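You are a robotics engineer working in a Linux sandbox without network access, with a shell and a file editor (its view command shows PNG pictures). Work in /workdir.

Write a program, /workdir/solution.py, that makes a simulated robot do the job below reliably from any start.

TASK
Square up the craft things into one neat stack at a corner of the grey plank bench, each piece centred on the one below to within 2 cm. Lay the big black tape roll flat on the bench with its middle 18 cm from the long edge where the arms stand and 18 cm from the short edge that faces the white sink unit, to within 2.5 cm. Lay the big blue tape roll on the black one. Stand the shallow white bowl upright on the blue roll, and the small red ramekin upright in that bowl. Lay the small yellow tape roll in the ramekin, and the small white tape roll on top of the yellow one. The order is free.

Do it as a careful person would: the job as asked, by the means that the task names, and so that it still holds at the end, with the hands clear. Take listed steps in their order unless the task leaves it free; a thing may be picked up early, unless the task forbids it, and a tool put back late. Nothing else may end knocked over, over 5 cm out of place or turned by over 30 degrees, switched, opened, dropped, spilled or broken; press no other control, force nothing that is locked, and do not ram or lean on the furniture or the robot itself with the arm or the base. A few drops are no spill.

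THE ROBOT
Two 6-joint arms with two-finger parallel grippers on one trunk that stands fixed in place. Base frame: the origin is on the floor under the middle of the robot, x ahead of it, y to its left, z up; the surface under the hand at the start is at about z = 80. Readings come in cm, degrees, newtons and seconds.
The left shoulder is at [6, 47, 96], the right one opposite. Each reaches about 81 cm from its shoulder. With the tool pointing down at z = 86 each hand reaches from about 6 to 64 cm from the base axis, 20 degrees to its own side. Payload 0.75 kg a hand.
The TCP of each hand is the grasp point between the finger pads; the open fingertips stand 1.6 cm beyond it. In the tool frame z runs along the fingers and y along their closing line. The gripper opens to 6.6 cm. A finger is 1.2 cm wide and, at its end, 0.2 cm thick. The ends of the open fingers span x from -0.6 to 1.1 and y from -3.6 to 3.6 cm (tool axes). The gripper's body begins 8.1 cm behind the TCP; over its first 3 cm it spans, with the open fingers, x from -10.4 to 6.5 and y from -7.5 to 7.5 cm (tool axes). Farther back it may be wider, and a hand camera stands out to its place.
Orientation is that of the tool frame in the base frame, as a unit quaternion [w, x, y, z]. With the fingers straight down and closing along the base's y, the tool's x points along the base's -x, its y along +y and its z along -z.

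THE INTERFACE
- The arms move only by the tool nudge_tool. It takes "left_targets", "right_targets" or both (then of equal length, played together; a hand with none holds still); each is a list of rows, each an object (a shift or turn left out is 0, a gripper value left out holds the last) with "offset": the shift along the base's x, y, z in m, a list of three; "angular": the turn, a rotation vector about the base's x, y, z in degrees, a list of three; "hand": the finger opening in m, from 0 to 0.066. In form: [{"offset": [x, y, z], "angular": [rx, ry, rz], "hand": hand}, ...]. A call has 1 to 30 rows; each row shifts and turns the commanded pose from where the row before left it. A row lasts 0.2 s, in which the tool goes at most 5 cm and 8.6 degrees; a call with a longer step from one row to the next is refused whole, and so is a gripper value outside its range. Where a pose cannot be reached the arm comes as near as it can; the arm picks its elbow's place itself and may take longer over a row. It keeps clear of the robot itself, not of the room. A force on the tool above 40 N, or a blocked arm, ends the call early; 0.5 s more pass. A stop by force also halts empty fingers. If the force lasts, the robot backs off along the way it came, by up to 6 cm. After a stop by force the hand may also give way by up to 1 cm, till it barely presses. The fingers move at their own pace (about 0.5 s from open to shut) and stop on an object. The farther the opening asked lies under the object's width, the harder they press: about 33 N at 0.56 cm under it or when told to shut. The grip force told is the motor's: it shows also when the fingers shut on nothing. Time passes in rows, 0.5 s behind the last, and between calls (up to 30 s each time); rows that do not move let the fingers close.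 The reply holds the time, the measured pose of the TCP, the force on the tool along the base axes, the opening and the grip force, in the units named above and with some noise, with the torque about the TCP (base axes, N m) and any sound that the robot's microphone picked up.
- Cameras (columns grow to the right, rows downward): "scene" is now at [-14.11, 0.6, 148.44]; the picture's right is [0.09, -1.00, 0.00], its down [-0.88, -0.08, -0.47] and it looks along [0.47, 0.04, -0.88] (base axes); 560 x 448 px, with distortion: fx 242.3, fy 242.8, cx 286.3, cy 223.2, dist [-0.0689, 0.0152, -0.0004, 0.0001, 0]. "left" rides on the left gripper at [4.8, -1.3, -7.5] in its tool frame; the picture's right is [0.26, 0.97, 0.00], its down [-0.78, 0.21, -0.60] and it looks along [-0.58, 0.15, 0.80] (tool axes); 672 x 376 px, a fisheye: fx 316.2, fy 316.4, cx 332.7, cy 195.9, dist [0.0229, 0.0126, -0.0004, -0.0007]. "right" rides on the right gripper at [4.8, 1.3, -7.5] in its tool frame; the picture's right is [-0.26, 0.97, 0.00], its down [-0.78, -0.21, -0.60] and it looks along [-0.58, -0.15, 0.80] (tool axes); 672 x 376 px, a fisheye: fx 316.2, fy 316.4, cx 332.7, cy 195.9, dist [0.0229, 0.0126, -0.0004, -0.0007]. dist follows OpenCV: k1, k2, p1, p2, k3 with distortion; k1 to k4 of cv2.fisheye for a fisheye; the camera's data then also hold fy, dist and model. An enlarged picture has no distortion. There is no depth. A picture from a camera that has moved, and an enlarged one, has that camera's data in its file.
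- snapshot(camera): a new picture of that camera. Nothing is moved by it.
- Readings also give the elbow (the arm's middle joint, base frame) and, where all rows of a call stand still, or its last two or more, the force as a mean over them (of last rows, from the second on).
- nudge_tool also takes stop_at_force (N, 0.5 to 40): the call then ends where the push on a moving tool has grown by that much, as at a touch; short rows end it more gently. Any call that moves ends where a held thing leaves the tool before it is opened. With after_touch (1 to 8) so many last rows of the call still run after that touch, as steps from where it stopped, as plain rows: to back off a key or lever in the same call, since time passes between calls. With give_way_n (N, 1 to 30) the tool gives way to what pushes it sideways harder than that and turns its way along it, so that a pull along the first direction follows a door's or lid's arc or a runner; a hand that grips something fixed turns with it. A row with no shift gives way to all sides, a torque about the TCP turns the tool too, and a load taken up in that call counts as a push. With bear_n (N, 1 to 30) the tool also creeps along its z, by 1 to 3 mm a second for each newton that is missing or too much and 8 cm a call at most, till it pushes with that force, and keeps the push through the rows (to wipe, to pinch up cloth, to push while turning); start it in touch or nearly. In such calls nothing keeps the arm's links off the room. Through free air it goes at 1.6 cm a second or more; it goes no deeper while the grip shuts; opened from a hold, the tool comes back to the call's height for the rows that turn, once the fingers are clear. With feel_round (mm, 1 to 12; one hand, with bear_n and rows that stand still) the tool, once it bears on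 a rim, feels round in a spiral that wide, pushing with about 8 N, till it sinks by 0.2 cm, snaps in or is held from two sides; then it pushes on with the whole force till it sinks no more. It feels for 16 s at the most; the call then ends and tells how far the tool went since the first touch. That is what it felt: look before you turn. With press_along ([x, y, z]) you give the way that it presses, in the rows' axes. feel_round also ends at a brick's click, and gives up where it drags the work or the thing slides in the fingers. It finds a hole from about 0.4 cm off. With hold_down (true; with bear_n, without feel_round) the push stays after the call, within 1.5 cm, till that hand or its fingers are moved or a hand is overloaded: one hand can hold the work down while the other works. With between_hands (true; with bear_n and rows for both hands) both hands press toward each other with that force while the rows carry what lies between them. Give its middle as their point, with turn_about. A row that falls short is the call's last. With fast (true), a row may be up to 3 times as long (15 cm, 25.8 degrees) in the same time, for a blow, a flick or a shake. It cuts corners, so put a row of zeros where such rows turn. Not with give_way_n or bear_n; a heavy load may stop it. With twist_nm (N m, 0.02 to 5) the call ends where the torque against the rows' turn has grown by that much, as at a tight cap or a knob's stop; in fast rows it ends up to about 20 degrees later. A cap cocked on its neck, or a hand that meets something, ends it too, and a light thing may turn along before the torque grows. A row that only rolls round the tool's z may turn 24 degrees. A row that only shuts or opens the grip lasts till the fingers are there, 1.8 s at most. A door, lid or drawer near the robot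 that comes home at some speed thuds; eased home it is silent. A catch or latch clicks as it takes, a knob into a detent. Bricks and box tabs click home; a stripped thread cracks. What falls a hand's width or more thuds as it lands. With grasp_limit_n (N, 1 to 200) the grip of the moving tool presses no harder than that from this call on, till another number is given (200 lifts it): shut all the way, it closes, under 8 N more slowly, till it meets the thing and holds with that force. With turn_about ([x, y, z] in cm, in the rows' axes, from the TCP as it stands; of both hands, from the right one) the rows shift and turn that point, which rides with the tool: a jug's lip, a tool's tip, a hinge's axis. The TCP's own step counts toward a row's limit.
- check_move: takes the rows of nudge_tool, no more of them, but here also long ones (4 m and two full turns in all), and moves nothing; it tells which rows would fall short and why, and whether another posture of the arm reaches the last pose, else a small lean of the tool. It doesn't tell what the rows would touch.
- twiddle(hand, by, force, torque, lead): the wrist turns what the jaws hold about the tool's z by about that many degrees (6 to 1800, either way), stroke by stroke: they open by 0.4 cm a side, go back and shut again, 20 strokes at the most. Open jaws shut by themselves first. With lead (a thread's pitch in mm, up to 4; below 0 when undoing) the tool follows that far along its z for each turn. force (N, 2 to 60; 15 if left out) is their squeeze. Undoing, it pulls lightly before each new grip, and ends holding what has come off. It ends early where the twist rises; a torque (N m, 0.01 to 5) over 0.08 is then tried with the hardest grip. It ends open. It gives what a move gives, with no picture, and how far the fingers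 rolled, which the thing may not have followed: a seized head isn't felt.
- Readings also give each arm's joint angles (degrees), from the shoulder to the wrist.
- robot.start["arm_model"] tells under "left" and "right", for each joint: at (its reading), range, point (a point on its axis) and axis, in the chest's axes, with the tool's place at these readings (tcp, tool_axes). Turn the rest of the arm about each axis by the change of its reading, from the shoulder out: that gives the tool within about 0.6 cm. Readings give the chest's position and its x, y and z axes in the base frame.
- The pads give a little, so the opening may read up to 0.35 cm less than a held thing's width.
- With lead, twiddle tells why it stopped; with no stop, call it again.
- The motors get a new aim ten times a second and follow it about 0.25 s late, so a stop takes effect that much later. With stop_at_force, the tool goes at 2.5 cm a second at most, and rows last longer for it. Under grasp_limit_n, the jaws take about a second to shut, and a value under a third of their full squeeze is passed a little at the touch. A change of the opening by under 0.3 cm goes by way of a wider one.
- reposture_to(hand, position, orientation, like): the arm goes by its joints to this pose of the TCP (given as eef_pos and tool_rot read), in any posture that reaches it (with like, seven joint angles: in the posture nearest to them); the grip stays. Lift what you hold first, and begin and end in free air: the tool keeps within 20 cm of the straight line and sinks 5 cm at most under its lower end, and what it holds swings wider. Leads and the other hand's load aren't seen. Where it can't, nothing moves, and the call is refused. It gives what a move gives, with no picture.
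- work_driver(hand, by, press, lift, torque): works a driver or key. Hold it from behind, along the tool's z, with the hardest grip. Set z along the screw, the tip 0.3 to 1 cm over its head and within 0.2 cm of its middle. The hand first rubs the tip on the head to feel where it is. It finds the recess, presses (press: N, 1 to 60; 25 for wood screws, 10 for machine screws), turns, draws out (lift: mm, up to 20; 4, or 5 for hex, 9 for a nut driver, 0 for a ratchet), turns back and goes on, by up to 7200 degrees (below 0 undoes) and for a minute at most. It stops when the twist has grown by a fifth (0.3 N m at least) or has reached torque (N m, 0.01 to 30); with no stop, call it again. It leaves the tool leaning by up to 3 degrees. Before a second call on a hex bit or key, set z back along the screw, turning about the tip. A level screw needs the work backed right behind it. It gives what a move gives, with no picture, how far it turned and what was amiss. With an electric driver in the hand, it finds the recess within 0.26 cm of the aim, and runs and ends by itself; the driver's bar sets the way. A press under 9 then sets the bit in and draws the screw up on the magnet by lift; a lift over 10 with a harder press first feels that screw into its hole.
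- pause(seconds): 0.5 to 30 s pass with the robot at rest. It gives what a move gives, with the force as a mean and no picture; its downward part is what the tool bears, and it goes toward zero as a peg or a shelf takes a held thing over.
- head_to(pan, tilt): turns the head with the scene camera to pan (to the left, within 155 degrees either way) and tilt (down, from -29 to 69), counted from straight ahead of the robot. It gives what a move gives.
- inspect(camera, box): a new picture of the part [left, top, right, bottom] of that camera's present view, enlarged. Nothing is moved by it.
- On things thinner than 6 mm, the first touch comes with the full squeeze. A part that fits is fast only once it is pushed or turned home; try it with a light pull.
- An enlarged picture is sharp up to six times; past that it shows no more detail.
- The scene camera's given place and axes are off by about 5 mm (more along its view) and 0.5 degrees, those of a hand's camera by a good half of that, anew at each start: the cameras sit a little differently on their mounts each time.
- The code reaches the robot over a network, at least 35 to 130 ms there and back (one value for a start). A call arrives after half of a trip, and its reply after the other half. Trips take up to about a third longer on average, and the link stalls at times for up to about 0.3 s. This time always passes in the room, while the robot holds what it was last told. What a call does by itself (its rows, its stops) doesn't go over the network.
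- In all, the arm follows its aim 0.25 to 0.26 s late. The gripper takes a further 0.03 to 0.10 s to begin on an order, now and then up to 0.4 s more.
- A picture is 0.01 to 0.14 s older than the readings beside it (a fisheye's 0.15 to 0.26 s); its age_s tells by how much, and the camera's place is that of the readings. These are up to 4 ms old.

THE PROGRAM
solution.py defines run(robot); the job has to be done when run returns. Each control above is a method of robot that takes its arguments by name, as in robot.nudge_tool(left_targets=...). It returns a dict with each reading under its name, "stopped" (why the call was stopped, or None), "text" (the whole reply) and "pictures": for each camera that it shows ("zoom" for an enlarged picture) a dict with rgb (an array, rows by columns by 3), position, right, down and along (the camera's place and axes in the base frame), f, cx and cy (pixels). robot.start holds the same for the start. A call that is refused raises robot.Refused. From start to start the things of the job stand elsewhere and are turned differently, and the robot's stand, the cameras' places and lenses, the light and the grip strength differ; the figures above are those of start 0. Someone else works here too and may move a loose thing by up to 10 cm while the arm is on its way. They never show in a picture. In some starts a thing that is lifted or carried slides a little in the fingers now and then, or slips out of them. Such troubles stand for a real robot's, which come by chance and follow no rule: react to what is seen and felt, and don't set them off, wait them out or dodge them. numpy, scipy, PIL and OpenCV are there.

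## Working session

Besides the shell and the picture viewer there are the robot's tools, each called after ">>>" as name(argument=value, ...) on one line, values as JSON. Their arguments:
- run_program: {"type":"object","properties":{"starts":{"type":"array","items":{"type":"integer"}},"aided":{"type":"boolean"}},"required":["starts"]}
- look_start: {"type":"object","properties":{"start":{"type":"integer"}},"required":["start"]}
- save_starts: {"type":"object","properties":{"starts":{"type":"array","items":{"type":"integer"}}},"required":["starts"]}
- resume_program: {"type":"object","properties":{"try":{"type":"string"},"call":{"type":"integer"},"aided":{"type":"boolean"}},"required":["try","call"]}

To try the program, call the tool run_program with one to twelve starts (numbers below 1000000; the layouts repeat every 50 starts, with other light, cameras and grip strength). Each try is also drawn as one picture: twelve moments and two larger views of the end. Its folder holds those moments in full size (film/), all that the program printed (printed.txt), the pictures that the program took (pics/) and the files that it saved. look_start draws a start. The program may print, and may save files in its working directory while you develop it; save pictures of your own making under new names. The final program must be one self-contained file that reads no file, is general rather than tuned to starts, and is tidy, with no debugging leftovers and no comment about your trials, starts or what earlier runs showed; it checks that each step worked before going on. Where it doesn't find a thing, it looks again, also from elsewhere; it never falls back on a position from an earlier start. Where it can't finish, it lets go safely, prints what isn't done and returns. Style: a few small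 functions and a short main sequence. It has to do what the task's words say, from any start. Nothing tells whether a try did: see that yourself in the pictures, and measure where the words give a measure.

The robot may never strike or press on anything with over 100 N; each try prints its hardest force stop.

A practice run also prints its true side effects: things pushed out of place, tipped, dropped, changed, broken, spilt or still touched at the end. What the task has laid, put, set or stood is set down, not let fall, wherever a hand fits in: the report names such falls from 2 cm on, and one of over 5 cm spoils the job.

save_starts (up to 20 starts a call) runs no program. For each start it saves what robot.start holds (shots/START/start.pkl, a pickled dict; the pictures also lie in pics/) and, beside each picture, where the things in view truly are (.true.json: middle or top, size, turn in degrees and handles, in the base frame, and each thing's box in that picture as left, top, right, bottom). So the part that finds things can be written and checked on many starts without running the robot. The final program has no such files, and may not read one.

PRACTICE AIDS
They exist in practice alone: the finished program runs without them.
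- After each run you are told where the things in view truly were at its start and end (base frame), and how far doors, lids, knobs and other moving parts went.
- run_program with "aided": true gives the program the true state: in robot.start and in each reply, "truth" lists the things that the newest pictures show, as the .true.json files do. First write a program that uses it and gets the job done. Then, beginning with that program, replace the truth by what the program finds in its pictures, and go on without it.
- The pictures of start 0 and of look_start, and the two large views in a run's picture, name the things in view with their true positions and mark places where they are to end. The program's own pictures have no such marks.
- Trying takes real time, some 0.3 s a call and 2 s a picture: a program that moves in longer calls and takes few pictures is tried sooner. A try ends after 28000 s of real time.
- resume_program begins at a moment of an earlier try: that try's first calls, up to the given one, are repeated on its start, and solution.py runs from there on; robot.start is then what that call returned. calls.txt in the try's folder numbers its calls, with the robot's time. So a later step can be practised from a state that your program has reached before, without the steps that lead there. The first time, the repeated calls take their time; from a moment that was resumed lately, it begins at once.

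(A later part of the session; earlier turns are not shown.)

```bash
cd /workdir && cmp solution.py final_v1.py && echo same && wc -l solution.py && ls runs | tail -30 && ls runs/030_start234505 && cat runs/030_start234505/printed.txt
```

```text
same
898 solution.py
027_start376
027_start377
027_start378
027_start379
027_start380
028_start10042
028_start1031
028_start11043
028_start12049
028_start2032
028_start3034
028_start4035
028_start5036
028_start6037
028_start7038
028_start8039
028_start9041
029_start3034
030_start112344
030_start123401
030_start223446
030_start234505
030_start334548
030_start345611
030_start456713
030_start567819
030_start678924
030_start789029
030_start890133
030_start901240
calls.txt
film
film.png
pics
printed.txt
solution.py
Trying again: the blue roll is not where it was.
Trying again: the left arm was stopped on its way.
The stack is done.
```

```bash
cd /workdir && cat solution.py | sed -n 1,460p
```

```text
"""Stack the tape rolls, the bowl and the ramekin at the corner of the plank bench.

Lengths are in cm and angles in degrees. Every piece is round, so its pose is the
middle of its top and its axis; both come from fitting its circular edges to a
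picture. All places are kept in the scene camera's frame, and an arm is tied to
that frame afresh by a close look before each grasp and each release.
"""
from collections import namedtuple

import cv2
import numpy as np
from scipy.ndimage import median_filter, uniform_filter1d
from scipy.optimize import least_squares
from scipy.spatial.transform import Rotation as Rot

UP = np.array([0.0, 0.0, 1.0])
BENCH_Z = 80.0
CORNER_TO_GOAL = np.array([18.0, 18.0, 0.0])
UNDER_HEAD = np.array([-13.0, 0.0, BENCH_Z])

Pose = namedtuple('Pose', 'top up')
Outline = namedtuple('Outline', 'points out along step')
Move = namedtuple('Move', 'cost name arm grip origin pick_yaw target place_yaw')

# seat: how far over its foot the next piece rests. tint: range of log(green / blue).
# edges, the foot last: radius, depth under the top, colour inside minus outside, and where the edge shows,
# as a range of how far that side faces the camera (outward over upward part of the line of sight).
Piece = namedtuple('Piece', 'radius height seat tint edges')
LIGHT, DARK, RED = (.33, .34, .33), (-.33, -.34, -.33), (1.5, -1, -.5)
ALL, NEAR = (-99, 99), (.08, 99)
PIECES = {
    'black roll': Piece(5.72, 4.8, 4.8, (-.24, .28), [
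        (4.07, 0, (1.2, .3, -.9), ALL), (3.78, 0, DARK, ALL), (5.72, 0, LIGHT, NEAR), (5.72, 4.8, DARK, NEAR)]),
    'blue roll': Piece(5.6, 2.5, 2.5, (-9, -.24), [
        (4.11, 0, (1, 0, -1), ALL), (3.8, 0, DARK, ALL), (5.6, 0, (-.4, .2, .9), ALL), (5.6, 2.5, (-1, 0, 1), NEAR)]),
    'bowl': Piece(6.95, 4.3, 0.5, (-.24, .6), [
        (6.97, .07, LIGHT, ALL), (5.44, 3.85, LIGHT, (.5, 99))]),
    'ramekin': Piece(4.42, 4.6, 0.8, (-.24, 9), [
        (4.28, 0, (-.5, .7, .5), ALL), (4.5, .08, RED, (-.6, 0)), (4.21, 4.55, RED, NEAR)]),
    'yellow roll': Piece(3.1, 1.9, 1.9, (.28, 9), [
        (3.1, 0, (.5, .5, 0), ALL), (2.02, 0, (0, -1.5, .8), ALL), (1.72, 0, DARK, ALL)]),
    'white roll': Piece(3.1, 1.9, 1.9, (-.24, .28), [
        (3.1, 0, LIGHT, ALL), (2.02, 0, (.3, -.3, -1), ALL)]),
}
ORDER = list(PIECES)

# The big pieces are pinched by the wall; the small rolls are held by spreading the fingers in their core,
# so that they fit into the ramekin. wall, depth: where the pads go. lean: the wall's slope.
# loose, tight: the openings asked. held: the range of the opening with the piece in hand.
Hold = namedtuple('Hold', 'wall depth lean loose tight held')
HOLDS = {
    'black roll': Hold(4.75, 2.2, 0, 4.2, 0, (1.3, 2.6)),
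    'blue roll': Hold(4.7, 1.0, 0, 4.0, 0, (1.2, 2.5)),
    'bowl': Hold(6.25, 1.5, 17, 3.4, 0, (.15, 1.3)),
    'ramekin': Hold(4.15, 1.5, 0, 2.4, 0, (.2, 1.3)),
    'yellow roll': Hold(0, .6, 0, 0, 3.6, (.4, 2.8)),
    'white roll': Hold(0, .6, 0, 0, 3.6, (.4, 2.8)),
}

DOWN = np.diag([-1.0, 1.0, -1.0])               # the tool, pointing down
PAD = np.array([.42, 0, .8])                    # the middle of the pads, in the tool's axes
UPPER_ARM, FOREARM, WRIST = 30.6, 30.0, 19.97   # shoulder to elbow, to wrist, to TCP
REACH = 60.0                                    # shoulder to wrist, with the elbow still a little bent
ARM_ERROR = 3.0                                 # how far a hand may truly be from its reading
FLAT = 50                                       # the most that the tool is tilted over the stack

# The grasps to choose from: side of the piece, outward tilt of the tool, and heading from the shoulder's bearing.
SIDES, TILTS, YAWS = np.array([-1, 1]), np.arange(0, 66, 5), np.arange(-90, 91, 15)


class Mishap(Exception):
    """A step did not work out; the bench has to be looked over again."""


# ---------------------------------------------------------------- geometry

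def unit(v):
    return v / (np.linalg.norm(v, axis=-1, keepdims=True) + 1e-12)


def apart(a, b):
    """Distance seen from above."""
    return np.linalg.norm((a - b)[..., :2], axis=-1)


def turn(rotvecs):
    rotvecs = np.asarray(rotvecs, float)
    return Rot.from_rotvec(rotvecs.reshape(-1, 3), degrees=True).as_matrix().reshape(*rotvecs.shape, 3)


def rotvec(matrix):
    return Rot.from_matrix(matrix).as_rotvec(degrees=True)


def angle(a, b):
    return np.degrees(np.arccos(np.clip((a * b).sum(-1), -1, 1)))


def align(a, b):
    """The smallest rotation that takes direction a to direction b."""
    return turn(unit(np.cross(a, b)) * angle(a, b))


def circle(up, count):
    """Unit vectors all round an axis."""
    phase = np.arange(count)[:, None] * 2 * np.pi / count
    first = unit(np.cross((.1, 1, .2), up))
    return np.cos(phase) * first + np.sin(phase) * np.cross(up, first)


def grid(xs, ys, z):
    return np.stack(np.broadcast_arrays(xs[:, None], ys, z), -1)


def standing(name, foot):
    return Pose(foot + PIECES[name].height * UP, UP)


def foot_of(name, pose):
    return pose.top - PIECES[name].height * pose.up


def seat_of(name, pose):
    """Where the foot of the next piece belongs."""
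    return foot_of(name, pose) + PIECES[name].seat * pose.up


def rims(name, pose, margin=0.0):
    """The top and bottom circles of a cylinder round a piece."""
    ring = (PIECES[name].radius + margin) * circle(pose.up, 16)
    return np.array([pose.top + ring, foot_of(name, pose) + ring])


def summit(name, pose):
    """The height of a piece's highest point."""
    return pose.top[2] + PIECES[name].radius * np.hypot(*pose.up[:2])


def covers(upper, lower, poses):
    """Whether one piece lies on or in another."""
    overlap = PIECES[upper].radius + PIECES[lower].radius - apart(poses[upper].top, poses[lower].top)
    return overlap > .5 and foot_of(upper, poses[upper])[2] > foot_of(lower, poses[lower])[2] + .2


def slide(point, eye, height):
    """Move a point along the line of sight to a height."""
    return eye + (point - eye) * (height - eye[2]) / (point[2] - eye[2])


def finished_stack(goal):
    poses, foot = {}, goal
    for name in ORDER:
        poses[name] = standing(name, foot)
        foot = seat_of(name, poses[name])
    return poses


def ways_to_lie(name):
    """Poses of a piece over a spot, in groups: on the bench, at its height in the stack, on or against something."""
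    radius, height = PIECES[name][:2]
    ups = [turn(lean * axis) @ UP for lean in (14, 29, 44) for axis in circle(UP, 12)]
    leaning = [Pose((height * up[2] + radius * np.hypot(*up[:2])) * UP, up) for up in ups]
    raised = [standing(name, lift * UP) for lift in (2, 4.5, 7.5)]
    return [standing(name, 0 * UP)], [finished_stack(0 * UP)[name]], leaning + raised


# ---------------------------------------------------------------- pictures

def sample(image, pixels):
    flat = pixels.reshape(-1, 2).astype(np.float32)
    padded = np.vstack([flat, np.zeros((-len(flat) % 1024, 2), np.float32)]).reshape(-1, 1024, 2)
    values = cv2.remap(image, padded, None, cv2.INTER_LINEAR).reshape(-1, *image.shape[2:])
    return values[:len(flat)].reshape(*pixels.shape[:-1], *image.shape[2:])


class View:
    """A picture with its camera, and a mask of the part that the fingers leave free."""

    def __init__(self, picture, eye, twist=np.eye(3)):
        self.cam, self.eye = picture, eye
        self.axes = np.array([picture[k] for k in ('right', 'down', 'along')]) @ twist.T
        self.image = cv2.GaussianBlur(np.float32(picture['rgb']), (0, 0), 0.7)
        self.log = np.log(self.image + 12)
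        self.free = np.ones(self.image.shape[:2], np.float32)

    def project(self, points):
        local = (points - self.eye) @ self.axes.T
        radius = np.hypot(local[..., 0], local[..., 1]) + 1e-9
        if self.cam.get('model') == 'fisheye':
            ideal = np.arctan2(radius, local[..., 2])
        else:
            ideal = radius / np.maximum(local[..., 2], 1e-3)
        k1, k2 = self.cam.get('dist', (0, 0))[:2]
        scale = ideal * (1 + ideal ** 2 * (k1 + k2 * ideal ** 2)) / radius
        focal = self.cam['f'], self.cam.get('fy', self.cam['f'])
        return local[..., :2] * scale[..., None] * focal + (self.cam['cx'], self.cam['cy'])

    def shows(self, pixels):
        return sample(self.free, pixels) > .99

    def hide(self, sections):
        """Mask a solid, given as a row of cross-sections."""
        share = np.linspace(0, 1, 7)[:, None, None]
        for near, far in zip(sections, sections[1:]):
            slices = self.project(near + share * (far - near)).clip(-3000, 3000).astype(np.int32)
            for pair in zip(slices, slices[1:]):
                cv2.fillConvexPoly(self.free, cv2.convexHull(np.vstack(pair)), 0)

    def contrast(self, points, outline, gap):
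        """How well each set of outline points lies on the colour steps that it should."""
        inner, outer = self.project(points - gap * outline.out), self.project(points + gap * outline.out)
        step = ((sample(self.log, inner) - sample(self.log, outer)) * outline.step).sum(-1)
        return (np.tanh(4 * step) * self.shows(outer) * self.shows(inner)).sum(-1)

    def edges(self, points, outline, reach):
        """For each outline point the best edge within reach (px): place, normal, weight, visibility."""
        pixels = self.project(points)
        normal = unit(self.project(points + .02 * outline.along) - pixels)[:, ::-1] * (1, -1)
        normal *= np.sign((normal * (self.project(points + .02 * outline.out) - pixels)).sum(1))[:, None]
        offsets = np.arange(-reach - 1, reach + 1.01, .5)
        line = pixels[:, None] + offsets[:, None] * normal[:, None]
        profile, seen = sample(self.image, line), self.shows(line).all(1)
        step = ((profile[:, :-4] - profile[:, 4:]) * outline.step[:, None]).sum(-1)
        step /= profile.mean((1, 2))[:, None] + 12
        peak = step.argmax(1)
        inside = (peak > 0) & (peak < step.shape[1] - 1)
        a, b, c = (step[np.arange(len(step)), peak.clip(1, step.shape[1] - 2) + k] for k in (-1, 0, 1))
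        offset = offsets[peak + 2] + .25 * inside * (a - c) / np.minimum(a - 2 * b + c, -1e-6)
        return pixels + offset[:, None] * normal, normal, np.clip(b / .12, 0, 1) * inside * seen, seen


def piece_outline(name, pose, eye, count=48, covered=False):
    """The edges of a piece that show from eye; of a covered piece, only its foot."""
    out, rows = circle(pose.up, 2 * count if covered else count), []
    for radius, depth, step, (low, high) in PIECES[name].edges[-1 if covered else 0:]:
        points = pose.top + radius * out - depth * pose.up
        facing = ((eye - points) * out).sum(1) / np.maximum((eye - points) @ pose.up, 1)
        ring = np.stack([points, out, np.cross(pose.up, out), np.tile(step, (len(out), 1))])
        rows.append(ring[:, (low < facing) & (facing < high)])
    return Outline(*np.hstack(rows))


def finger_outline(pos, rot, opening):
    """The edges of both fingers that the hand's camera sees."""
    back, across = np.linspace(.15, 4.6, 20)[:, None], np.linspace(.1, .7, 10)[:, None]
    rows = []
    for start, along, out, run in (((-.1, 0, 1.62), (-.36, .1, -1), (-1, -.5, .2), back),
                                   ((.89, .2, 1.62), (.2, .447, -1), (.7, .7, .3), back),
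                                   ((0, 0, 1.62), (1, 0, 0), (0, -.5, 1), across)):
        line = np.stack(np.broadcast_arrays(np.add(start, (0, opening / 2, 0)) + run * along, out, along))
        rows += [line, line * (1, -1, 1)]
    points, out, along = np.hstack(rows) @ rot.T
    return Outline(points + pos, out, along, np.tile(DARK, (len(points), 1)))


def fit(view, outline, centre, spread, tilt, gaps=(.35, .25, .17, .12)):
    """Shift and tilt an outline onto a picture: random searches from several seeds, then least squares.

    Returns the new centre, the rotation about it, and the shares of the outline that match and that show.
    """
    def rotation(x):
        return turn(x[..., 3:] @ np.eye(2, 3))

    def placed(x, points):
        return centre + x[..., None, :3] + (points - centre) @ rotation(x).swapaxes(-1, -2)

    def polish(x):
        def misses(x):
            return ((view.project(placed(x, outline.points)) - found) * normal).sum(1)

        for reach in (4, 3, 2):
            found, normal, weight, seen = view.edges(placed(x, outline.points), outline, reach)
            x = least_squares(lambda x: np.r_[weight * misses(x), 2 * x / scale], x, loss='cauchy', f_scale=.6,
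                              max_nfev=10).x
        return centre + x[:3], rotation(x), (weight * (abs(misses(x)) < 1)).mean(), seen.mean()

    rng = np.random.default_rng(0)
    scale, seeds = np.r_[spread, tilt, tilt], np.zeros((1, 5))
    sparse = Outline(*(field[::2] for field in outline))
    for gap, width, count, keep in zip(gaps, (1, .35, .12, .05), (5000, 300, 150, 100), (24, 12, 8, 6)):
        steps = rng.uniform(-1, 1, (count, 1, 5)) * scale * width ** np.array([1, 1, .7, .5, .5])
        steps[..., 3:] *= rng.uniform(0, 1, (count, 1, 1))
        trials = seeds + steps * np.linspace(0, 2, count).clip(0, 1)[:, None, None]
        score = view.contrast(placed(trials.reshape(-1, 5), sparse.points), sparse, gap).reshape(count, -1)
        if len(seeds) > 1:
            trials, score = trials[score.argmax(0), np.arange(len(seeds))], score.max(0)
        seeds = trials.reshape(-1, 5)[np.argsort(-score.ravel())[:keep]]
    return max(map(polish, [np.zeros(5), *seeds]), key=lambda result: result[2])


def locate(view, guesses, spread, tilt, share=.5, covered=False):
    """Fit pieces (name: pose) to a picture as one body. Returns the pose of the last, or None."""
    outlines = [piece_outline(name, pose, view.eye, covered=covered) for name, pose in guesses.items()]
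    guess = list(guesses.values())[-1]
    top, rotation, match, seen = fit(view, Outline(*np.hstack(outlines)), guess.top, spread, tilt)
    near = (abs(top - guess.top) < 1.3 * np.array(spread) + .2).all()
    return Pose(top, rotation @ guess.up) if near and match > max(.2, share * seen) else None


def has_colour(view, name, pose):
    """Whether the top or the near side, whichever is more colourful, has the piece's tint."""
    piece, out = PIECES[name], circle(pose.up, 36)
    near = out[np.argsort(out @ (view.eye - pose.top))[-12:]]
    tints = [np.median(sample(view.log, view.project(pose.top + points)) @ (0, 1, -1))
             for points in ((piece.radius - .55) * out, piece.radius * near - .7 * pose.up)]
    return piece.tint[0] < max(tints, key=abs) < piece.tint[1]


def candidates(view, name, spots, lies):
    """The few poses, each one of the lies moved to one of the spots, at which a piece fits the picture best."""
    middle, scores = spots.mean(0), []
    for lie in lies:
        outline = piece_outline(name, Pose(middle + lie.top, lie.up), view.eye, 20)
        scores.append(np.hstack([view.contrast(part[:, None] - middle + outline.points, outline, .25)
                                 for part in np.array_split(spots, 20)]) / len(outline.points))
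    scores = np.array(scores)
    for _ in range(4):
        lie, spot = np.unravel_index(scores.argmax(), scores.shape)
        if scores[lie, spot] > .15:
            scores[:, apart(spots, spots[spot]) < 4] = -1
            yield Pose(spots[spot] + lies[lie].top, lies[lie].up)


def find_corner(view):
    """The near right corner of the bench: where the grain of the planks ends, both ways."""
    xs, ys = np.arange(8, 70, .2), np.arange(-65, 35, .2)
    pixels = view.project(grid(xs, ys, BENCH_Z))
    shade = sample(view.log, pixels).mean(-1)
    ridges = uniform_filter1d(abs(shade - median_filter(shade, (9, 1))) * view.shows(pixels), 5, 0)
    grain = np.minimum(ridges / np.percentile(ridges, 72), 1) - .5
    beyond = grain[::-1, ::-1].cumsum(0).cumsum(1)[::-1, ::-1]
    i, j = np.unravel_index(beyond.argmax(), beyond.shape)
    if not (16 < i < len(xs) - 100 and 18 < j < len(ys) - 100 and grain[i:i + 100, j:j + 100].mean() > .1):
        return None
    across = np.median(shade[:, j + 10:j + 170], axis=1)
    i = max(range(i - 12, i + 28), key=lambda k: across[k:k + 4].mean() - across[k - 4:k].mean())
    along = grain[i + 10:i + 170].mean(0)
    j = max(range(j - 10, j + 11), key=lambda k: along[k:k + 8].mean() - along[k - 8:k].mean())
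    return np.array([xs[i] - .1, ys[j] - .1, BENCH_Z])


# ---------------------------------------------------------------- arms

class Arm:
    """One arm. pos and rot are its readings, corrected by shift and twist into the scene camera's frame."""

    def __init__(self, robot, side):
        self.robot, self.side, self.sign = robot, side, 1 if side == 'left' else -1
        self.reading, self.shift, self.twist, self.slack = robot.start, np.zeros(3), np.eye(3), 0.0
        self.load, self.in_hand, self.parked = None, None, False
        self.setbacks = {name: np.zeros((len(SIDES), len(TILTS))) for name in ORDER}
        self.mount = self.find_mount(robot.start['pictures'][side])

    @property
    def shoulder(self):
        return np.array([6, 47 * self.sign, 96]) + self.shift

    @property
    def pos(self):
        return self.reading[self.side + '_eef_pos'] + self.shift

    @property
    def rot(self):
        return self.twist @ Rot.from_quat(np.roll(self.reading[self.side + '_tool_rot'], -1)).as_matrix()

    @property
    def opening(self):
        return self.reading[self.side + '_opening']

    @property
    def held(self):
        return Pose(self.pos + self.rot @ self.in_hand.top, self.rot @ self.in_hand.up)

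    def holds(self, name):
        return HOLDS[name].held[0] < self.opening < HOLDS[name].held[1]

    def find_mount(self, picture):
        """How far the hand's camera sits from its given place, told by where it sees the fingers."""
        view = View(picture, np.array(picture['position']))
        outline = finger_outline(self.pos, self.rot, self.opening)
        tcp, _, match, _ = fit(view, outline, self.pos, (.8, .8, .9), .01, (.1, .07, .05, .04))
        return (self.pos - tcp) @ self.rot * (match > .45)

    def view(self):
        """A picture from the hand's camera, with the fingers and their load masked."""
        picture = self.robot.snapshot(camera=self.side)['pictures'][self.side]
        lever = self.twist @ (picture['position'] + self.shift - self.pos)
        view = View(picture, self.pos + lever + self.rot @ self.mount, self.twist)
        finger = np.array([[(x, y + self.opening / 2, z) for x in xs for y in (-.2, thick)] for z, xs, thick in
                           ((1.75, (-.25, 1.1), .35), (-3, (-1.9, 2), 2.4), (-5.6, (-2.6, 3.3), 2.6))])
        for mirror in (1, -1):
            view.hide(self.pos + finger * (1, mirror, 1) @ self.rot.T)
        if self.load:
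            view.hide(rims(self.load, self.held))
        return view

    def register(self, believed, true):
        """Correct the readings, so that what the arm believes to be at one pose is at the other."""
        twist = align(believed.up, true.up)
        self.shift = self.shift + true.top - self.pos - twist @ (believed.top - self.pos)
        self.twist = twist @ self.twist

    def elbow(self, wrist):
        line = wrist - self.shoulder
        span = np.linalg.norm(line, axis=-1, keepdims=True)
        run = (span ** 2 + UPPER_ARM ** 2 - FOREARM ** 2) / (2 * span)
        rise = np.sqrt(np.maximum(UPPER_ARM ** 2 - run ** 2, 0))
        return self.shoulder + run * unit(line) + rise * unit(np.cross(line, np.cross(UP, line)))

    def body(self, pos, rot, opening):
        """Balls (centres, radii) that fill the hand and the forearm, for any number of poses."""
        fingers = [(x, side * (opening / 2 + y), z, radius) for side in (-1, 1) for x, y, z, radius in
                   ((.4, .2, 1.1, .55), (.3, .5, -.6, 1), (.1, 1, -3, 1.7), (.5, 1.2, -5.6, 2.5))]
        rail = [(0, y, -9.8, 2.6) for y in (-6, -3, 0, 3, 6)]
        rest = [(5.4, -1.5 * self.sign, -8.2, 1.4), (-9, 0, -12.3, 3.4), (0, 0, -14, 3.8), (0, 0, -WRIST, 4)]
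        balls = np.array(fingers + rail + rest)
        centres = pos[..., None, :] + balls[:, :3] @ rot.swapaxes(-1, -2)
        wrist = centres[..., -1:, :]
        forearm = wrist + (self.elbow(wrist) - wrist) * np.array([[.2], [.4], [.6]])
        return np.concatenate([centres, forearm], -2), np.r_[balls[:, 3], 3.2, 3.2, 3.2]

    def lean(self, pos, rot):
        """The orientation, tilted outward as far as the wrist needs it to get there, by 12 degrees at most."""
        axis, line = self.twist.T @ rot[:, 2], pos - self.shoulder
        most = np.arccos(np.clip((line @ line + WRIST ** 2 - REACH ** 2) / (2 * WRIST * np.linalg.norm(line)), -1, 1))
        return turn(unit(np.cross(axis, line)) * np.clip(angle(axis, unit(line)) - np.degrees(most), 0, 12)) @ rot

    def pitch(self, pos, rot):
        """The shoulder's pitch from upright at a pose, and its axis."""
        wrist = pos - WRIST * rot[:, 2]
        upper, axis = unit(self.elbow(wrist) - self.shoulder), unit(np.cross(UP, wrist - self.shoulder))
        return np.degrees(np.arctan2(np.cross(UP, upper) @ axis, upper[2])), axis

    def rows(self, waypoints, pace):
        """Short rows through the waypoints. Where the shoulder turns back, an extra row takes up its play."""
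        pos, rot = self.pos, self.rot
        for to_pos, to_rot in waypoints:
            shift, spin = to_pos - pos, rotvec(self.lean(to_pos, to_rot) @ rot.T)
            count = int(max(np.linalg.norm(shift) / pace, np.linalg.norm(spin) / 7)) + 1
            for _ in range(count):
                before, axis = self.pitch(pos, rot)
                pos, rot = pos + shift / count, turn(spin / count) @ rot
                change = self.pitch(pos, rot)[0] - before
                play = .75 + .68 * np.sin(np.radians(max(before - 11.3, 0)))
                extra = np.clip(np.sign(change) * play - self.slack, -2.6, 2.6) * (abs(change) * count > .12)
                if abs(extra) > .15:
                    self.slack += extra
                    yield np.radians(extra) * np.cross(axis, pos - self.shoulder), extra * axis
                self.slack = np.clip(self.slack + change, -play, play)
                yield shift / count, spin / count

    def send(self, rows):
        self.reading, self.parked = self.robot.nudge_tool(**{self.side + '_targets': rows + [{}]}), False
        if self.load and not self.holds(self.load):
            name, self.load = self.load, None
            raise Mishap(f'the {name} slipped out of the fingers')
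        return not self.reading['stopped'] and 'out of reach' not in self.reading['text']

    def follow(self, waypoints, pace=3.2):
        """Move through (pos, rot) waypoints, at pace cm a row. Returns False if something stopped the arm."""
```

```bash
cd /workdir && cat solution.py | sed -n 460,900p
```

```text
        """Move through (pos, rot) waypoints, at pace cm a row. Returns False if something stopped the arm."""
        rows = [{'offset': list(shift / 100), 'angular': list(spin)} for shift, spin in self.rows(waypoints, pace)]
        return all(self.send(rows[k:k + 29]) for k in range(0, len(rows), 29))

    def settle(self, pos, rot, within=.25):
        """Go straight to a pose close by, correcting until the readings are there."""
        rot = self.lean(pos, rot)
        for _ in range(4):
            there = np.linalg.norm(pos - self.pos) < within and np.linalg.norm(rotvec(rot @ self.rot.T)) < 1.5
            if there or apart(pos, self.pos) > 6:
                break
            self.follow([(pos, rot)])
        if np.linalg.norm(pos - self.pos) > 1.2:
            raise Mishap(f'the {self.side} hand did not get to where it was sent')

    def descend(self, pos, rot):
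        """Go slowly down to a pose. Returns False, without pushing on, if the hand stays above it."""
        self.follow([(pos, rot)], 1)
        return self.pos[2] < pos[2] + 1.1

    def grip(self, opening):
        self.send([{'hand': opening / 100}, {}])

    def release(self):
        name, self.load = self.load, None
        self.grip(HOLDS[name].loose)

    def put_down(self):
        """Lower the load step by step until the bench or something on it bears it, and let go."""
        pos, rot, height = self.pos, self.rot, foot_of(self.load, self.held)[2] - BENCH_Z
        for depth in np.linspace(0, height + .2, int(max(height, 0) / 2) + 2)[1:]:
            if not any(self.descend(pos - depth * UP, rot) for _ in range(2)):
                break
        self.release()

    def headroom(self, pos, rot, poses):
        """How far each pose has to be raised for the hand and its load to pass over the pieces."""
        centres, radii = self.body(pos, rot, self.opening)
        if self.load:
            foot = pos[..., None, :] + rims(self.load, self.in_hand)[1] @ rot.swapaxes(-1, -2)
            centres, radii = np.concatenate([centres, foot], -2), np.r_[radii, np.zeros(foot.shape[-2])]
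        ground = np.full(centres.shape[:-1], BENCH_Z)
        for name, pose in poses.items():
            if name != self.load:
                over = apart(centres, pose.top) < PIECES[name].radius + radii + 2.5
                ground = np.maximum(ground, over * summit(name, pose))
        return np.maximum((ground + 2 + radii - centres[..., 2]).max(-1), 0)

    def rise(self, poses):
        """Go straight up, until the hand and its load are clear of the pieces."""
        self.follow([(self.pos + (self.headroom(self.pos, self.rot, poses) + .7) * UP, self.rot)])

    def travel(self, pos, rot, poses):
        """Go to above a pose, as low as the pieces on the way allow; higher after each stop."""
        for extra in (0, 1.5, 3):
            share = np.linspace(0, 1, int(apart(pos, self.pos) / 2.5) + 3)[:, None]
            line, rots = self.pos + share * (pos - self.pos), turn(share * rotvec(rot @ self.rot.T)) @ self.rot
            lift = self.headroom(line, rots, poses)
            away = np.maximum(apart(line[:, None], line) - 2.5, 0)
            line += (np.where(lift > 0, lift - away, 0).max(1).clip(0)[:, None] + extra) * UP
            if self.follow(zip(line, rots)):
                return
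        raise Mishap(f'the {self.side} arm was stopped on its way')


# ---------------------------------------------------------------- planning

def bearing(arm, point):
    return np.degrees(np.arctan2(*(point - arm.shoulder)[1::-1]))


def grasp_pose(name, pose, side, tilt, yaw):
    """Tool poses that hold a piece at one side, heading along yaw; the more tilted for reach, the less deep."""
    hold = HOLDS[name]
    side, tilt, yaw = (value[..., None] for value in np.broadcast_arrays(side, tilt, yaw))
    frame = align(UP, pose.up) @ turn(yaw * UP)
    rot = frame @ turn(side * (-hold.lean, 0, 0)) @ turn(tilt * (0, -1, 0)) @ DOWN
    depth = np.minimum(hold.depth, (68 - tilt) / 16)
    return pose.top + side * hold.wall * frame[..., 1] - depth * pose.up - rot @ PAD, rot


def wrist_is_free(arm, pose, wrist, axis):
    """Which grasps keep the wrist from going through straight: those that point lower than the forearm.

    Those tilted beyond FLAT point to one side of it instead, and only serve to fetch a far piece nearer.
    """
    forearm = unit(wrist - arm.elbow(wrist))
    bend = angle(forearm, axis)
    lower = (angle(UP, axis) > angle(UP, forearm) + 5) & (bend > 15) & (bend < 118)
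    aside = SIDES[:, None, None] * (unit(np.cross(UP, forearm)) * axis).sum(-1) > .2
    return np.where(TILTS[:, None] > FLAT, aside & (pose.top[2] < BENCH_Z + 6), lower)


def grasp_costs(arm, name, pose, poses):
    """For each side and tilt, the cost of holding the piece at a pose with the best heading, and that heading.

    Costly are a stretched arm, little room round the hand, a turned or tilted tool, and a hand that hides its load.
    """
    yaws = bearing(arm, pose.top) + YAWS
    pos, rot = grasp_pose(name, pose, SIDES[:, None, None], TILTS[:, None], yaws)
    wrist = pos - WRIST * rot[..., 2]
    span = np.maximum(*(np.linalg.norm(wrist + lift * UP - arm.shoulder, axis=-1) for lift in (0, 6)))
    centres, radii = arm.body(pos, rot, HOLDS[name].loose)
    room = (centres[..., 2] - radii - BENCH_Z)[..., radii > 1].min(-1) + 1
    for other, place in poses.items():
        if other != name and apart(place.top, pose.top) > 4:
            outside = np.stack([apart(centres, place.top) - PIECES[other].radius,
                                centres[..., 2] - summit(other, place)]).clip(0)
            room = np.minimum(room, (np.hypot(*outside) - radii).min(-1))
    hidden = 1 - unit((pos - pose.top)[..., :2]) @ unit((pose.top - UNDER_HEAD)[:2])
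    cost = ((span - 55).clip(0) ** 2 / 6 + 8 * (span - 58.6).clip(0) + (3 - room).clip(0) ** 2 + (YAWS / 60) ** 2
            + ((TILTS[:, None] / 25) ** 2 + .7 * hidden if HOLDS[name].wall else (TILTS[:, None] / 9) ** 2))
    cost[(span > REACH - .2) | (room < .7) | ~wrist_is_free(arm, pose, wrist, rot[..., 2])] = np.inf
    return cost.min(-1), yaws[cost.argmin(-1)]


def plan_move(arms, name, origin, target, poses):
    """The best way for one arm to take a piece from one pose to another."""
    moves = []
    for arm in arms:
        (pick, pick_yaw), (place, place_yaw) = (grasp_costs(arm, name, pose, poses) for pose in (origin, target))
        cost = pick + place + arm.setbacks[name]
        best = np.unravel_index(cost.argmin(), cost.shape)
        grip = SIDES[best[0]], TILTS[best[1]]
        moves.append(Move(cost[best], name, arm, grip, origin, pick_yaw[best], target, place_yaw[best]))
    return min(moves, key=lambda move: move.cost)


def plan_stopover(arms, name, poses, goal):
    """The move to the free spot from which a piece best goes on to the stack, with the cost of both legs."""
    radius, moves = PIECES[name].radius, []
    others = {other: pose for other, pose in poses.items() if other != name}
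    later = {**poses, **dict(list(finished_stack(goal).items())[:ORDER.index(name) + 1])}
    steps = np.arange(radius + 4, 47, 3.5)
    for foot in grid(steps, steps, 0).reshape(-1, 3) + goal - CORNER_TO_GOAL:
        free = all(apart(foot, pose.top) > radius + PIECES[other].radius + 2.5 for other, pose in others.items())
        behind = foot[0] > goal[0] and abs(np.cross(unit(goal - UNDER_HEAD), foot - goal)[2]) < radius + 8
        if free and radius + 11 < apart(foot, goal) < 33 and not behind:
            first = plan_move(arms, name, poses[name], standing(name, foot), poses)
            second = plan_move(arms, name, first.target, later[name], later)
            way = apart(foot, poses[name].top) / (5 if first.grip[1] > FLAT else 30)
            moves.append(first._replace(cost=first.cost + second.cost + way))
    return min(moves, key=lambda move: move.cost, default=Move(np.inf, *[None] * 7))


def in_the_way(arms, other, name, target, poses):
    """Whether a later piece lies on the next one or near its target, or would be hard to grasp afterwards."""
    crowds = apart(poses[other].top, target.top) < PIECES[other].radius + PIECES[name].radius + 2
    now, then = (min(grasp_costs(arm, other, poses[other], state)[0].min() for arm in arms)
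                 for state in (poses, {**poses, name: target}))
    return covers(other, name, poses) or crowds or then > now + 2.5


def next_move(bench):
    """Take the next piece to the stack; first clear its way, or bring it within reach of the better arm."""
    poses, arms, (name, *later) = bench.poses, bench.arms, ORDER[bench.built():]
    if name not in poses:
        raise Mishap(f'the {name} was not found')
    target = bench.target(name)
    for other in sorted(set(later) & set(poses), key=lambda other: (-foot_of(other, poses[other])[2], other)):
        if in_the_way(arms, other, name, target, poses):
            move = plan_stopover(arms, other, poses, bench.goal)
            if move.cost < np.inf:
                return move
    move = plan_move(arms, name, poses[name], target, poses)
    if move.cost > 10:
        detour = plan_stopover(arms, name, poses, bench.goal)
        move = detour if detour.cost + 5 < move.cost else move
    if move.cost == np.inf:
        raise Mishap(f'no arm can take the {name} to the stack')
    return move


# ---------------------------------------------------------------- the bench

class Bench:
    """The goal and the pose of each piece, as the scene camera sees them.

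    lift corrects that camera's height; shifts are the corrections that the arms have needed so far.
    """

    def __init__(self, robot, arms):
        self.robot, self.arms = robot, arms
        self.poses, self.zooms, self.shifts, self.lift = {}, [], [np.zeros(3)], np.zeros(3)
        self.goal = self.overview = None

    def picture(self, reply, camera):
        return View(reply['pictures'][camera], reply['pictures'][camera]['position'] + self.lift)

    def zoom(self, points):
        """An enlarged picture that holds the points; one taken since anything last moved will do."""
        pixels, size = self.overview.project(points).reshape(-1, 2), np.array(self.overview.free.shape[::-1])
        half = size * np.clip((np.ptp(pixels, axis=0) / 2 / size).max() + .005, 1 / 12, .5)
        for width, view in self.zooms:
            if width < 1.3 * half[0] and view.shows(view.project(points)).all():
                return view
        middle = np.clip((pixels.min(0) + pixels.max(0)) / 2, half, size - half)
        box = [int(edge) for edge in np.r_[middle - half, middle + half]]
        self.zooms.append((half[0], self.picture(self.robot.inspect(camera='scene', box=box), 'zoom')))
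        return self.zooms[-1][1]

    def measure(self, name, guess, spread, tilt, share=.5, covered=False, view=None):
        """The pose of a piece near a guess, from a close picture; None if it is not there."""
        view = view or self.zoom(rims(name, guess, max(2, spread[0])))
        pose = locate(view, {name: guess}, spread, tilt, share, covered)
        return pose if pose and (covered or has_colour(view, name, pose)) else None

    def measure_foot(self, name, guess):
        return self.measure(name, guess, (.8, .8, .2), .5, .35, covered=True)

    def track(self, name, guess, spread):
        """Find a piece again: close to where it should be, or else farther off and tilted."""
        return self.measure(name, guess, spread, 8) or self.measure(name, guess, (3.2, 3.2, 3), 25, .58)

    def search(self, name, view=None):
        """Look for a piece all over this end of the bench."""
        area = self.goal - CORNER_TO_GOAL + grid(np.arange(-2, 66, .4), np.arange(-2, 76, .4), 0).reshape(-1, 3)
        wide = view or self.zoom(np.array([area - 5 * UP, area + 12 * UP])[:, ::7])
        for lies, tilt in zip(ways_to_lie(name), (5, 15, 12)):
            for guess in candidates(wide, name, area, lies):
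                pose = self.measure(name, guess, (2, 2, 2), tilt, .63, view=view)
                if pose:
                    return pose
        return None

    def search_by_hand(self, name):
        """Look for a piece with the hands' cameras, behind the stack and where it was last seen."""
        for spot in [self.goal + (14, 0, 0)] + [pose.top for pose in [self.poses.get(name)] if pose]:
            for arm in self.arms:
                rot = turn(bearing(arm, spot) * UP) @ turn((0, -25, 0)) @ DOWN
                arm.travel(spot - rot @ (-2, 0, 20), rot, self.poses)
                view = arm.view()
                park(self, arm)
                pose = self.search(name, view)
                if pose:
                    return settled(name, pose, view.eye)
        return None

    def find_goal(self):
        """Find the corner of the bench, at the height at which the scene camera sees the pieces stand."""
        for pan, tilt in ((0, 50), (-12, 55), (8, 45)):
            self.robot.head_to(pan=pan, tilt=tilt)
            self.overview, self.zooms = self.picture(self.robot.snapshot(camera='scene'), 'scene'), []
            corner = find_corner(self.overview)
            if corner is not None:
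                self.goal = corner + CORNER_TO_GOAL
                break
        else:
            raise Mishap('the corner of the bench was not found')
        found = {name: self.search(name) for name in ORDER}
        errors = [BENCH_Z - foot_of(name, pose)[2] for name, pose in found.items() if pose]
        self.lift = np.median([error for error in errors if abs(error) < 2.5] or [0]) * UP
        for view in [self.overview] + [view for _, view in self.zooms]:
            view.eye = view.eye + self.lift
        self.goal = slide(corner + self.lift, self.overview.eye, BENCH_Z) + CORNER_TO_GOAL

    def find_covered(self, name, cover):
        """A roll under the next piece shows only its foot, if anything: it is where it was, or right under that."""
        beneath = Pose(np.r_[cover.top[:2], finished_stack(self.goal)[name].top[2]], UP)
        known = self.poses.get(name, beneath)
        if name == 'yellow roll':
            return known if apart(known.top, cover.top) < 3 else beneath
        seen = self.measure_foot(name, known) or self.measure_foot(name, beneath)
        return Pose(seen.top, UP) if seen else beneath

    def find(self, name, above):
        """Where a piece is now, or None."""
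        known, cover = self.poses.get(name), self.poses.get(above)
        if name.endswith('roll') and cover and abs(cover.top - finished_stack(self.goal)[above].top)[2] < 1.2:
            return self.find_covered(name, cover)
        pose = known and self.track(name, known, (2, 2, 1.5)) or self.search(name)
        if pose:
            return settled(name, pose, self.overview.eye)
        if known and any(covers(other, name, self.poses) for other in self.poses):
            return known
        return self.search_by_hand(name)

    def survey(self):
        """Bring all poses up to date, from the top of the stack down."""
        self.zooms = []
        if self.goal is None:
            self.find_goal()
        for name, above in zip(ORDER[::-1], [None] + ORDER[:0:-1]):
            self.poses[name] = self.find(name, above)
            self.poses = {name: pose for name, pose in self.poses.items() if pose}

    def built(self):
        """How many pieces of the stack stand right."""
        foot = self.goal
        for count, name in enumerate(ORDER):
            pose = self.poses.get(name)
            if not pose or angle(pose.up, UP) > 7 or apart(foot_of(name, pose), foot) > 1.5:
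                return count
            if abs(foot_of(name, pose)[2] - foot[2]) > 1:
                return count
            foot = seat_of(name, pose)
        return len(ORDER)

    def target(self, name):
        """The pose that a piece is to have on the stack as it now stands. Both small rolls go mid-ramekin."""
        index = ORDER.index(name)
        foot = seat_of(ORDER[index - 1], self.poses[ORDER[index - 1]]) if index else self.goal
        if name == 'white roll':
            foot = np.r_[self.poses['ramekin'].top[:2], foot[2]]
        return standing(name, foot)


def settled(name, pose, eye):
    """A picture tells depth least well: slide a level piece along the line of sight to the height where it rests."""
    for height in (BENCH_Z + PIECES[name].height, finished_stack(BENCH_Z * UP)[name].top[2]):
        if abs(pose.top[2] - height) < 1 and angle(pose.up, UP) < 4:
            return Pose(slide(pose.top, eye, height), UP)
    return pose


# ---------------------------------------------------------------- handling

def park(bench, arm):
    """Take the hand up and out of the scene camera's way; lower and let go first of what it still holds."""
    if arm.load:
        arm.put_down()
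    if not arm.parked:
        arm.rise(bench.poses)
        arm.twist = np.eye(3)
        for each in bench.arms:
            each.shift = np.median(bench.shifts, axis=0)
        arm.travel(arm.shoulder + (15, 0, 15), DOWN, bench.poses)
        arm.parked = True


def look(arm, name, pose, spread):
    """Tie the arm to the scene by where its camera sees a piece. A big correction is only trusted on a retry."""
    seen = locate(arm.view(), {name: pose}, spread, 5)
    if seen:
        arm.register(seen, pose)
    if not seen or apart(arm.shift, 0) > ARM_ERROR + arm.setbacks[name].max():
        raise Mishap(f'the {name} is not where it was')


def pick(bench, move):
    """Look at a piece with the hand's camera, from afar and from close by, and take hold of it."""
    name, arm, pose, hold = move.name, move.arm, move.origin, HOLDS[move.name]
    pos, rot = grasp_pose(name, pose, *move.grip, move.pick_yaw)
    rim = max(other.top[2] for other in bench.poses.values() if apart(other.top, pose.top) < 4)
    above = pos + (hold.depth + 2 + rim - pose.top[2]) * pose.up
    arm.grip(6.6)
    arm.travel(pose.top - rot @ (-1.5, -.4 * hold.wall * move.grip[0], 8), rot, bench.poses)
    look(arm, name, pose, (2.2, 2.2, 1.5))
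    arm.travel(above + UP, rot, bench.poses)
    arm.settle(above, rot, .5)
    look(arm, name, pose, (1, 1, .8))
    arm.grip(hold.loose)
    arm.settle(above, rot)
    if not arm.descend(pos, rot):
        raise Mishap(f'the fingers met something on their way to the {name}')
    arm.settle(pos, rot, .37)
    arm.grip(hold.tight)
    if not arm.holds(name):
        raise Mishap(f'the fingers missed the {name}')
    arm.load, arm.in_hand = name, Pose((pose.top - pos) @ rot, pose.up @ rot)
    bench.shifts.append(arm.shift)


def line_up(bench, arm, under, spread):
    """Tie the arm to the scene again: by where its load is seen, or by where it sees the ramekin under its load."""
    believed = true = None
    if HOLDS[arm.load].wall:
        believed, true = arm.held, bench.track(arm.load, arm.held, spread)
    elif 'ramekin' in under:
        dishes = {name: under[name] for name in ('bowl', 'ramekin') if name in under}
        believed, true = locate(arm.view(), dishes, spread, 2.5), under['ramekin']
    if believed and true:
        arm.register(believed, true)
    elif under:
        raise Mishap(f'the {arm.load} could not be lined up with the stack')


def place(bench, move):
    """Carry the held piece over its target, line it up by sight, and set it down."""
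    name, arm, target = move.name, move.arm, move.target
    pos, rot = grasp_pose(name, target, *move.grip, move.place_yaw)
    under = {other: pose for other, pose in bench.poses.items() if other != name and apart(pose.top, target.top) < 4}
    rim = max([pose.top[2] for pose in under.values()] + [BENCH_Z]) - foot_of(name, target)[2]
    arm.rise(bench.poses)
    arm.travel(pos + (rim + 2.5) * UP, rot, bench.poses)
    for height, spread in ((rim + 2.2, (2.5, 2.5, 1.5)), (1 if HOLDS[name].wall else rim + .8, (1, 1, 1))):
        arm.settle(pos + max(height, arm.pos[2] - pos[2]) * UP, rot, .5)
        arm.settle(pos + height * UP, rot, .45)
        bench.zooms = []
        line_up(bench, arm, under, spread)
        if height > rim + 2:
            check_base(bench, under)
    arm.settle(pos + height * UP, rot)
    if not arm.descend(pos - .2 * UP, rot) and height > 2:
        raise Mishap(f'the {name} did not go into the ramekin')
    arm.release()


def check_base(bench, under):
    """Make sure by the foot of its upper big roll that the stack is still in its place."""
    for name in [name for name in ('blue roll', 'black roll') if name in under][:1]:
        if not bench.measure_foot(name, under[name]):
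            raise Mishap(f'the {name} is not where it was')


def carry_out(bench, move):
    """Make a move. If it fails, the piece goes back where it was, and that grasp is less welcome from then on."""
    arm = move.arm
    try:
        pick(bench, move)
        place(bench, move)
        bench.poses[move.name] = move.target
    except Mishap as mishap:
        print(f'Trying again: {mishap}.')
        arm.setbacks[move.name] += np.outer(SIDES == move.grip[0], abs(TILTS - move.grip[1]) <= 5)
        if arm.load:
            place(bench, move._replace(target=move.origin, place_yaw=move.pick_yaw))
        else:
            arm.grip(HOLDS[move.name].loose)


def run(robot):
    """Look, move one piece, and look again, until the whole stack is seen to stand."""
    bench = Bench(robot, [Arm(robot, 'left'), Arm(robot, 'right')])
    moves_left, retries_left = 24, 4
    while retries_left >= 0:
        try:
            for arm in bench.arms:
                park(bench, arm)
            bench.survey()
            if bench.built() == len(ORDER) or not moves_left or not retries_left:
                break
            moves_left -= 1
            carry_out(bench, next_move(bench))
        except (Mishap, robot.Refused) as mishap:
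            print(f'Looking again: {mishap}.')
            retries_left -= 1
    missing = ORDER[bench.built():]
    print(f'Not in place: {", ".join(missing)}.' if missing else 'The stack is done.')
```

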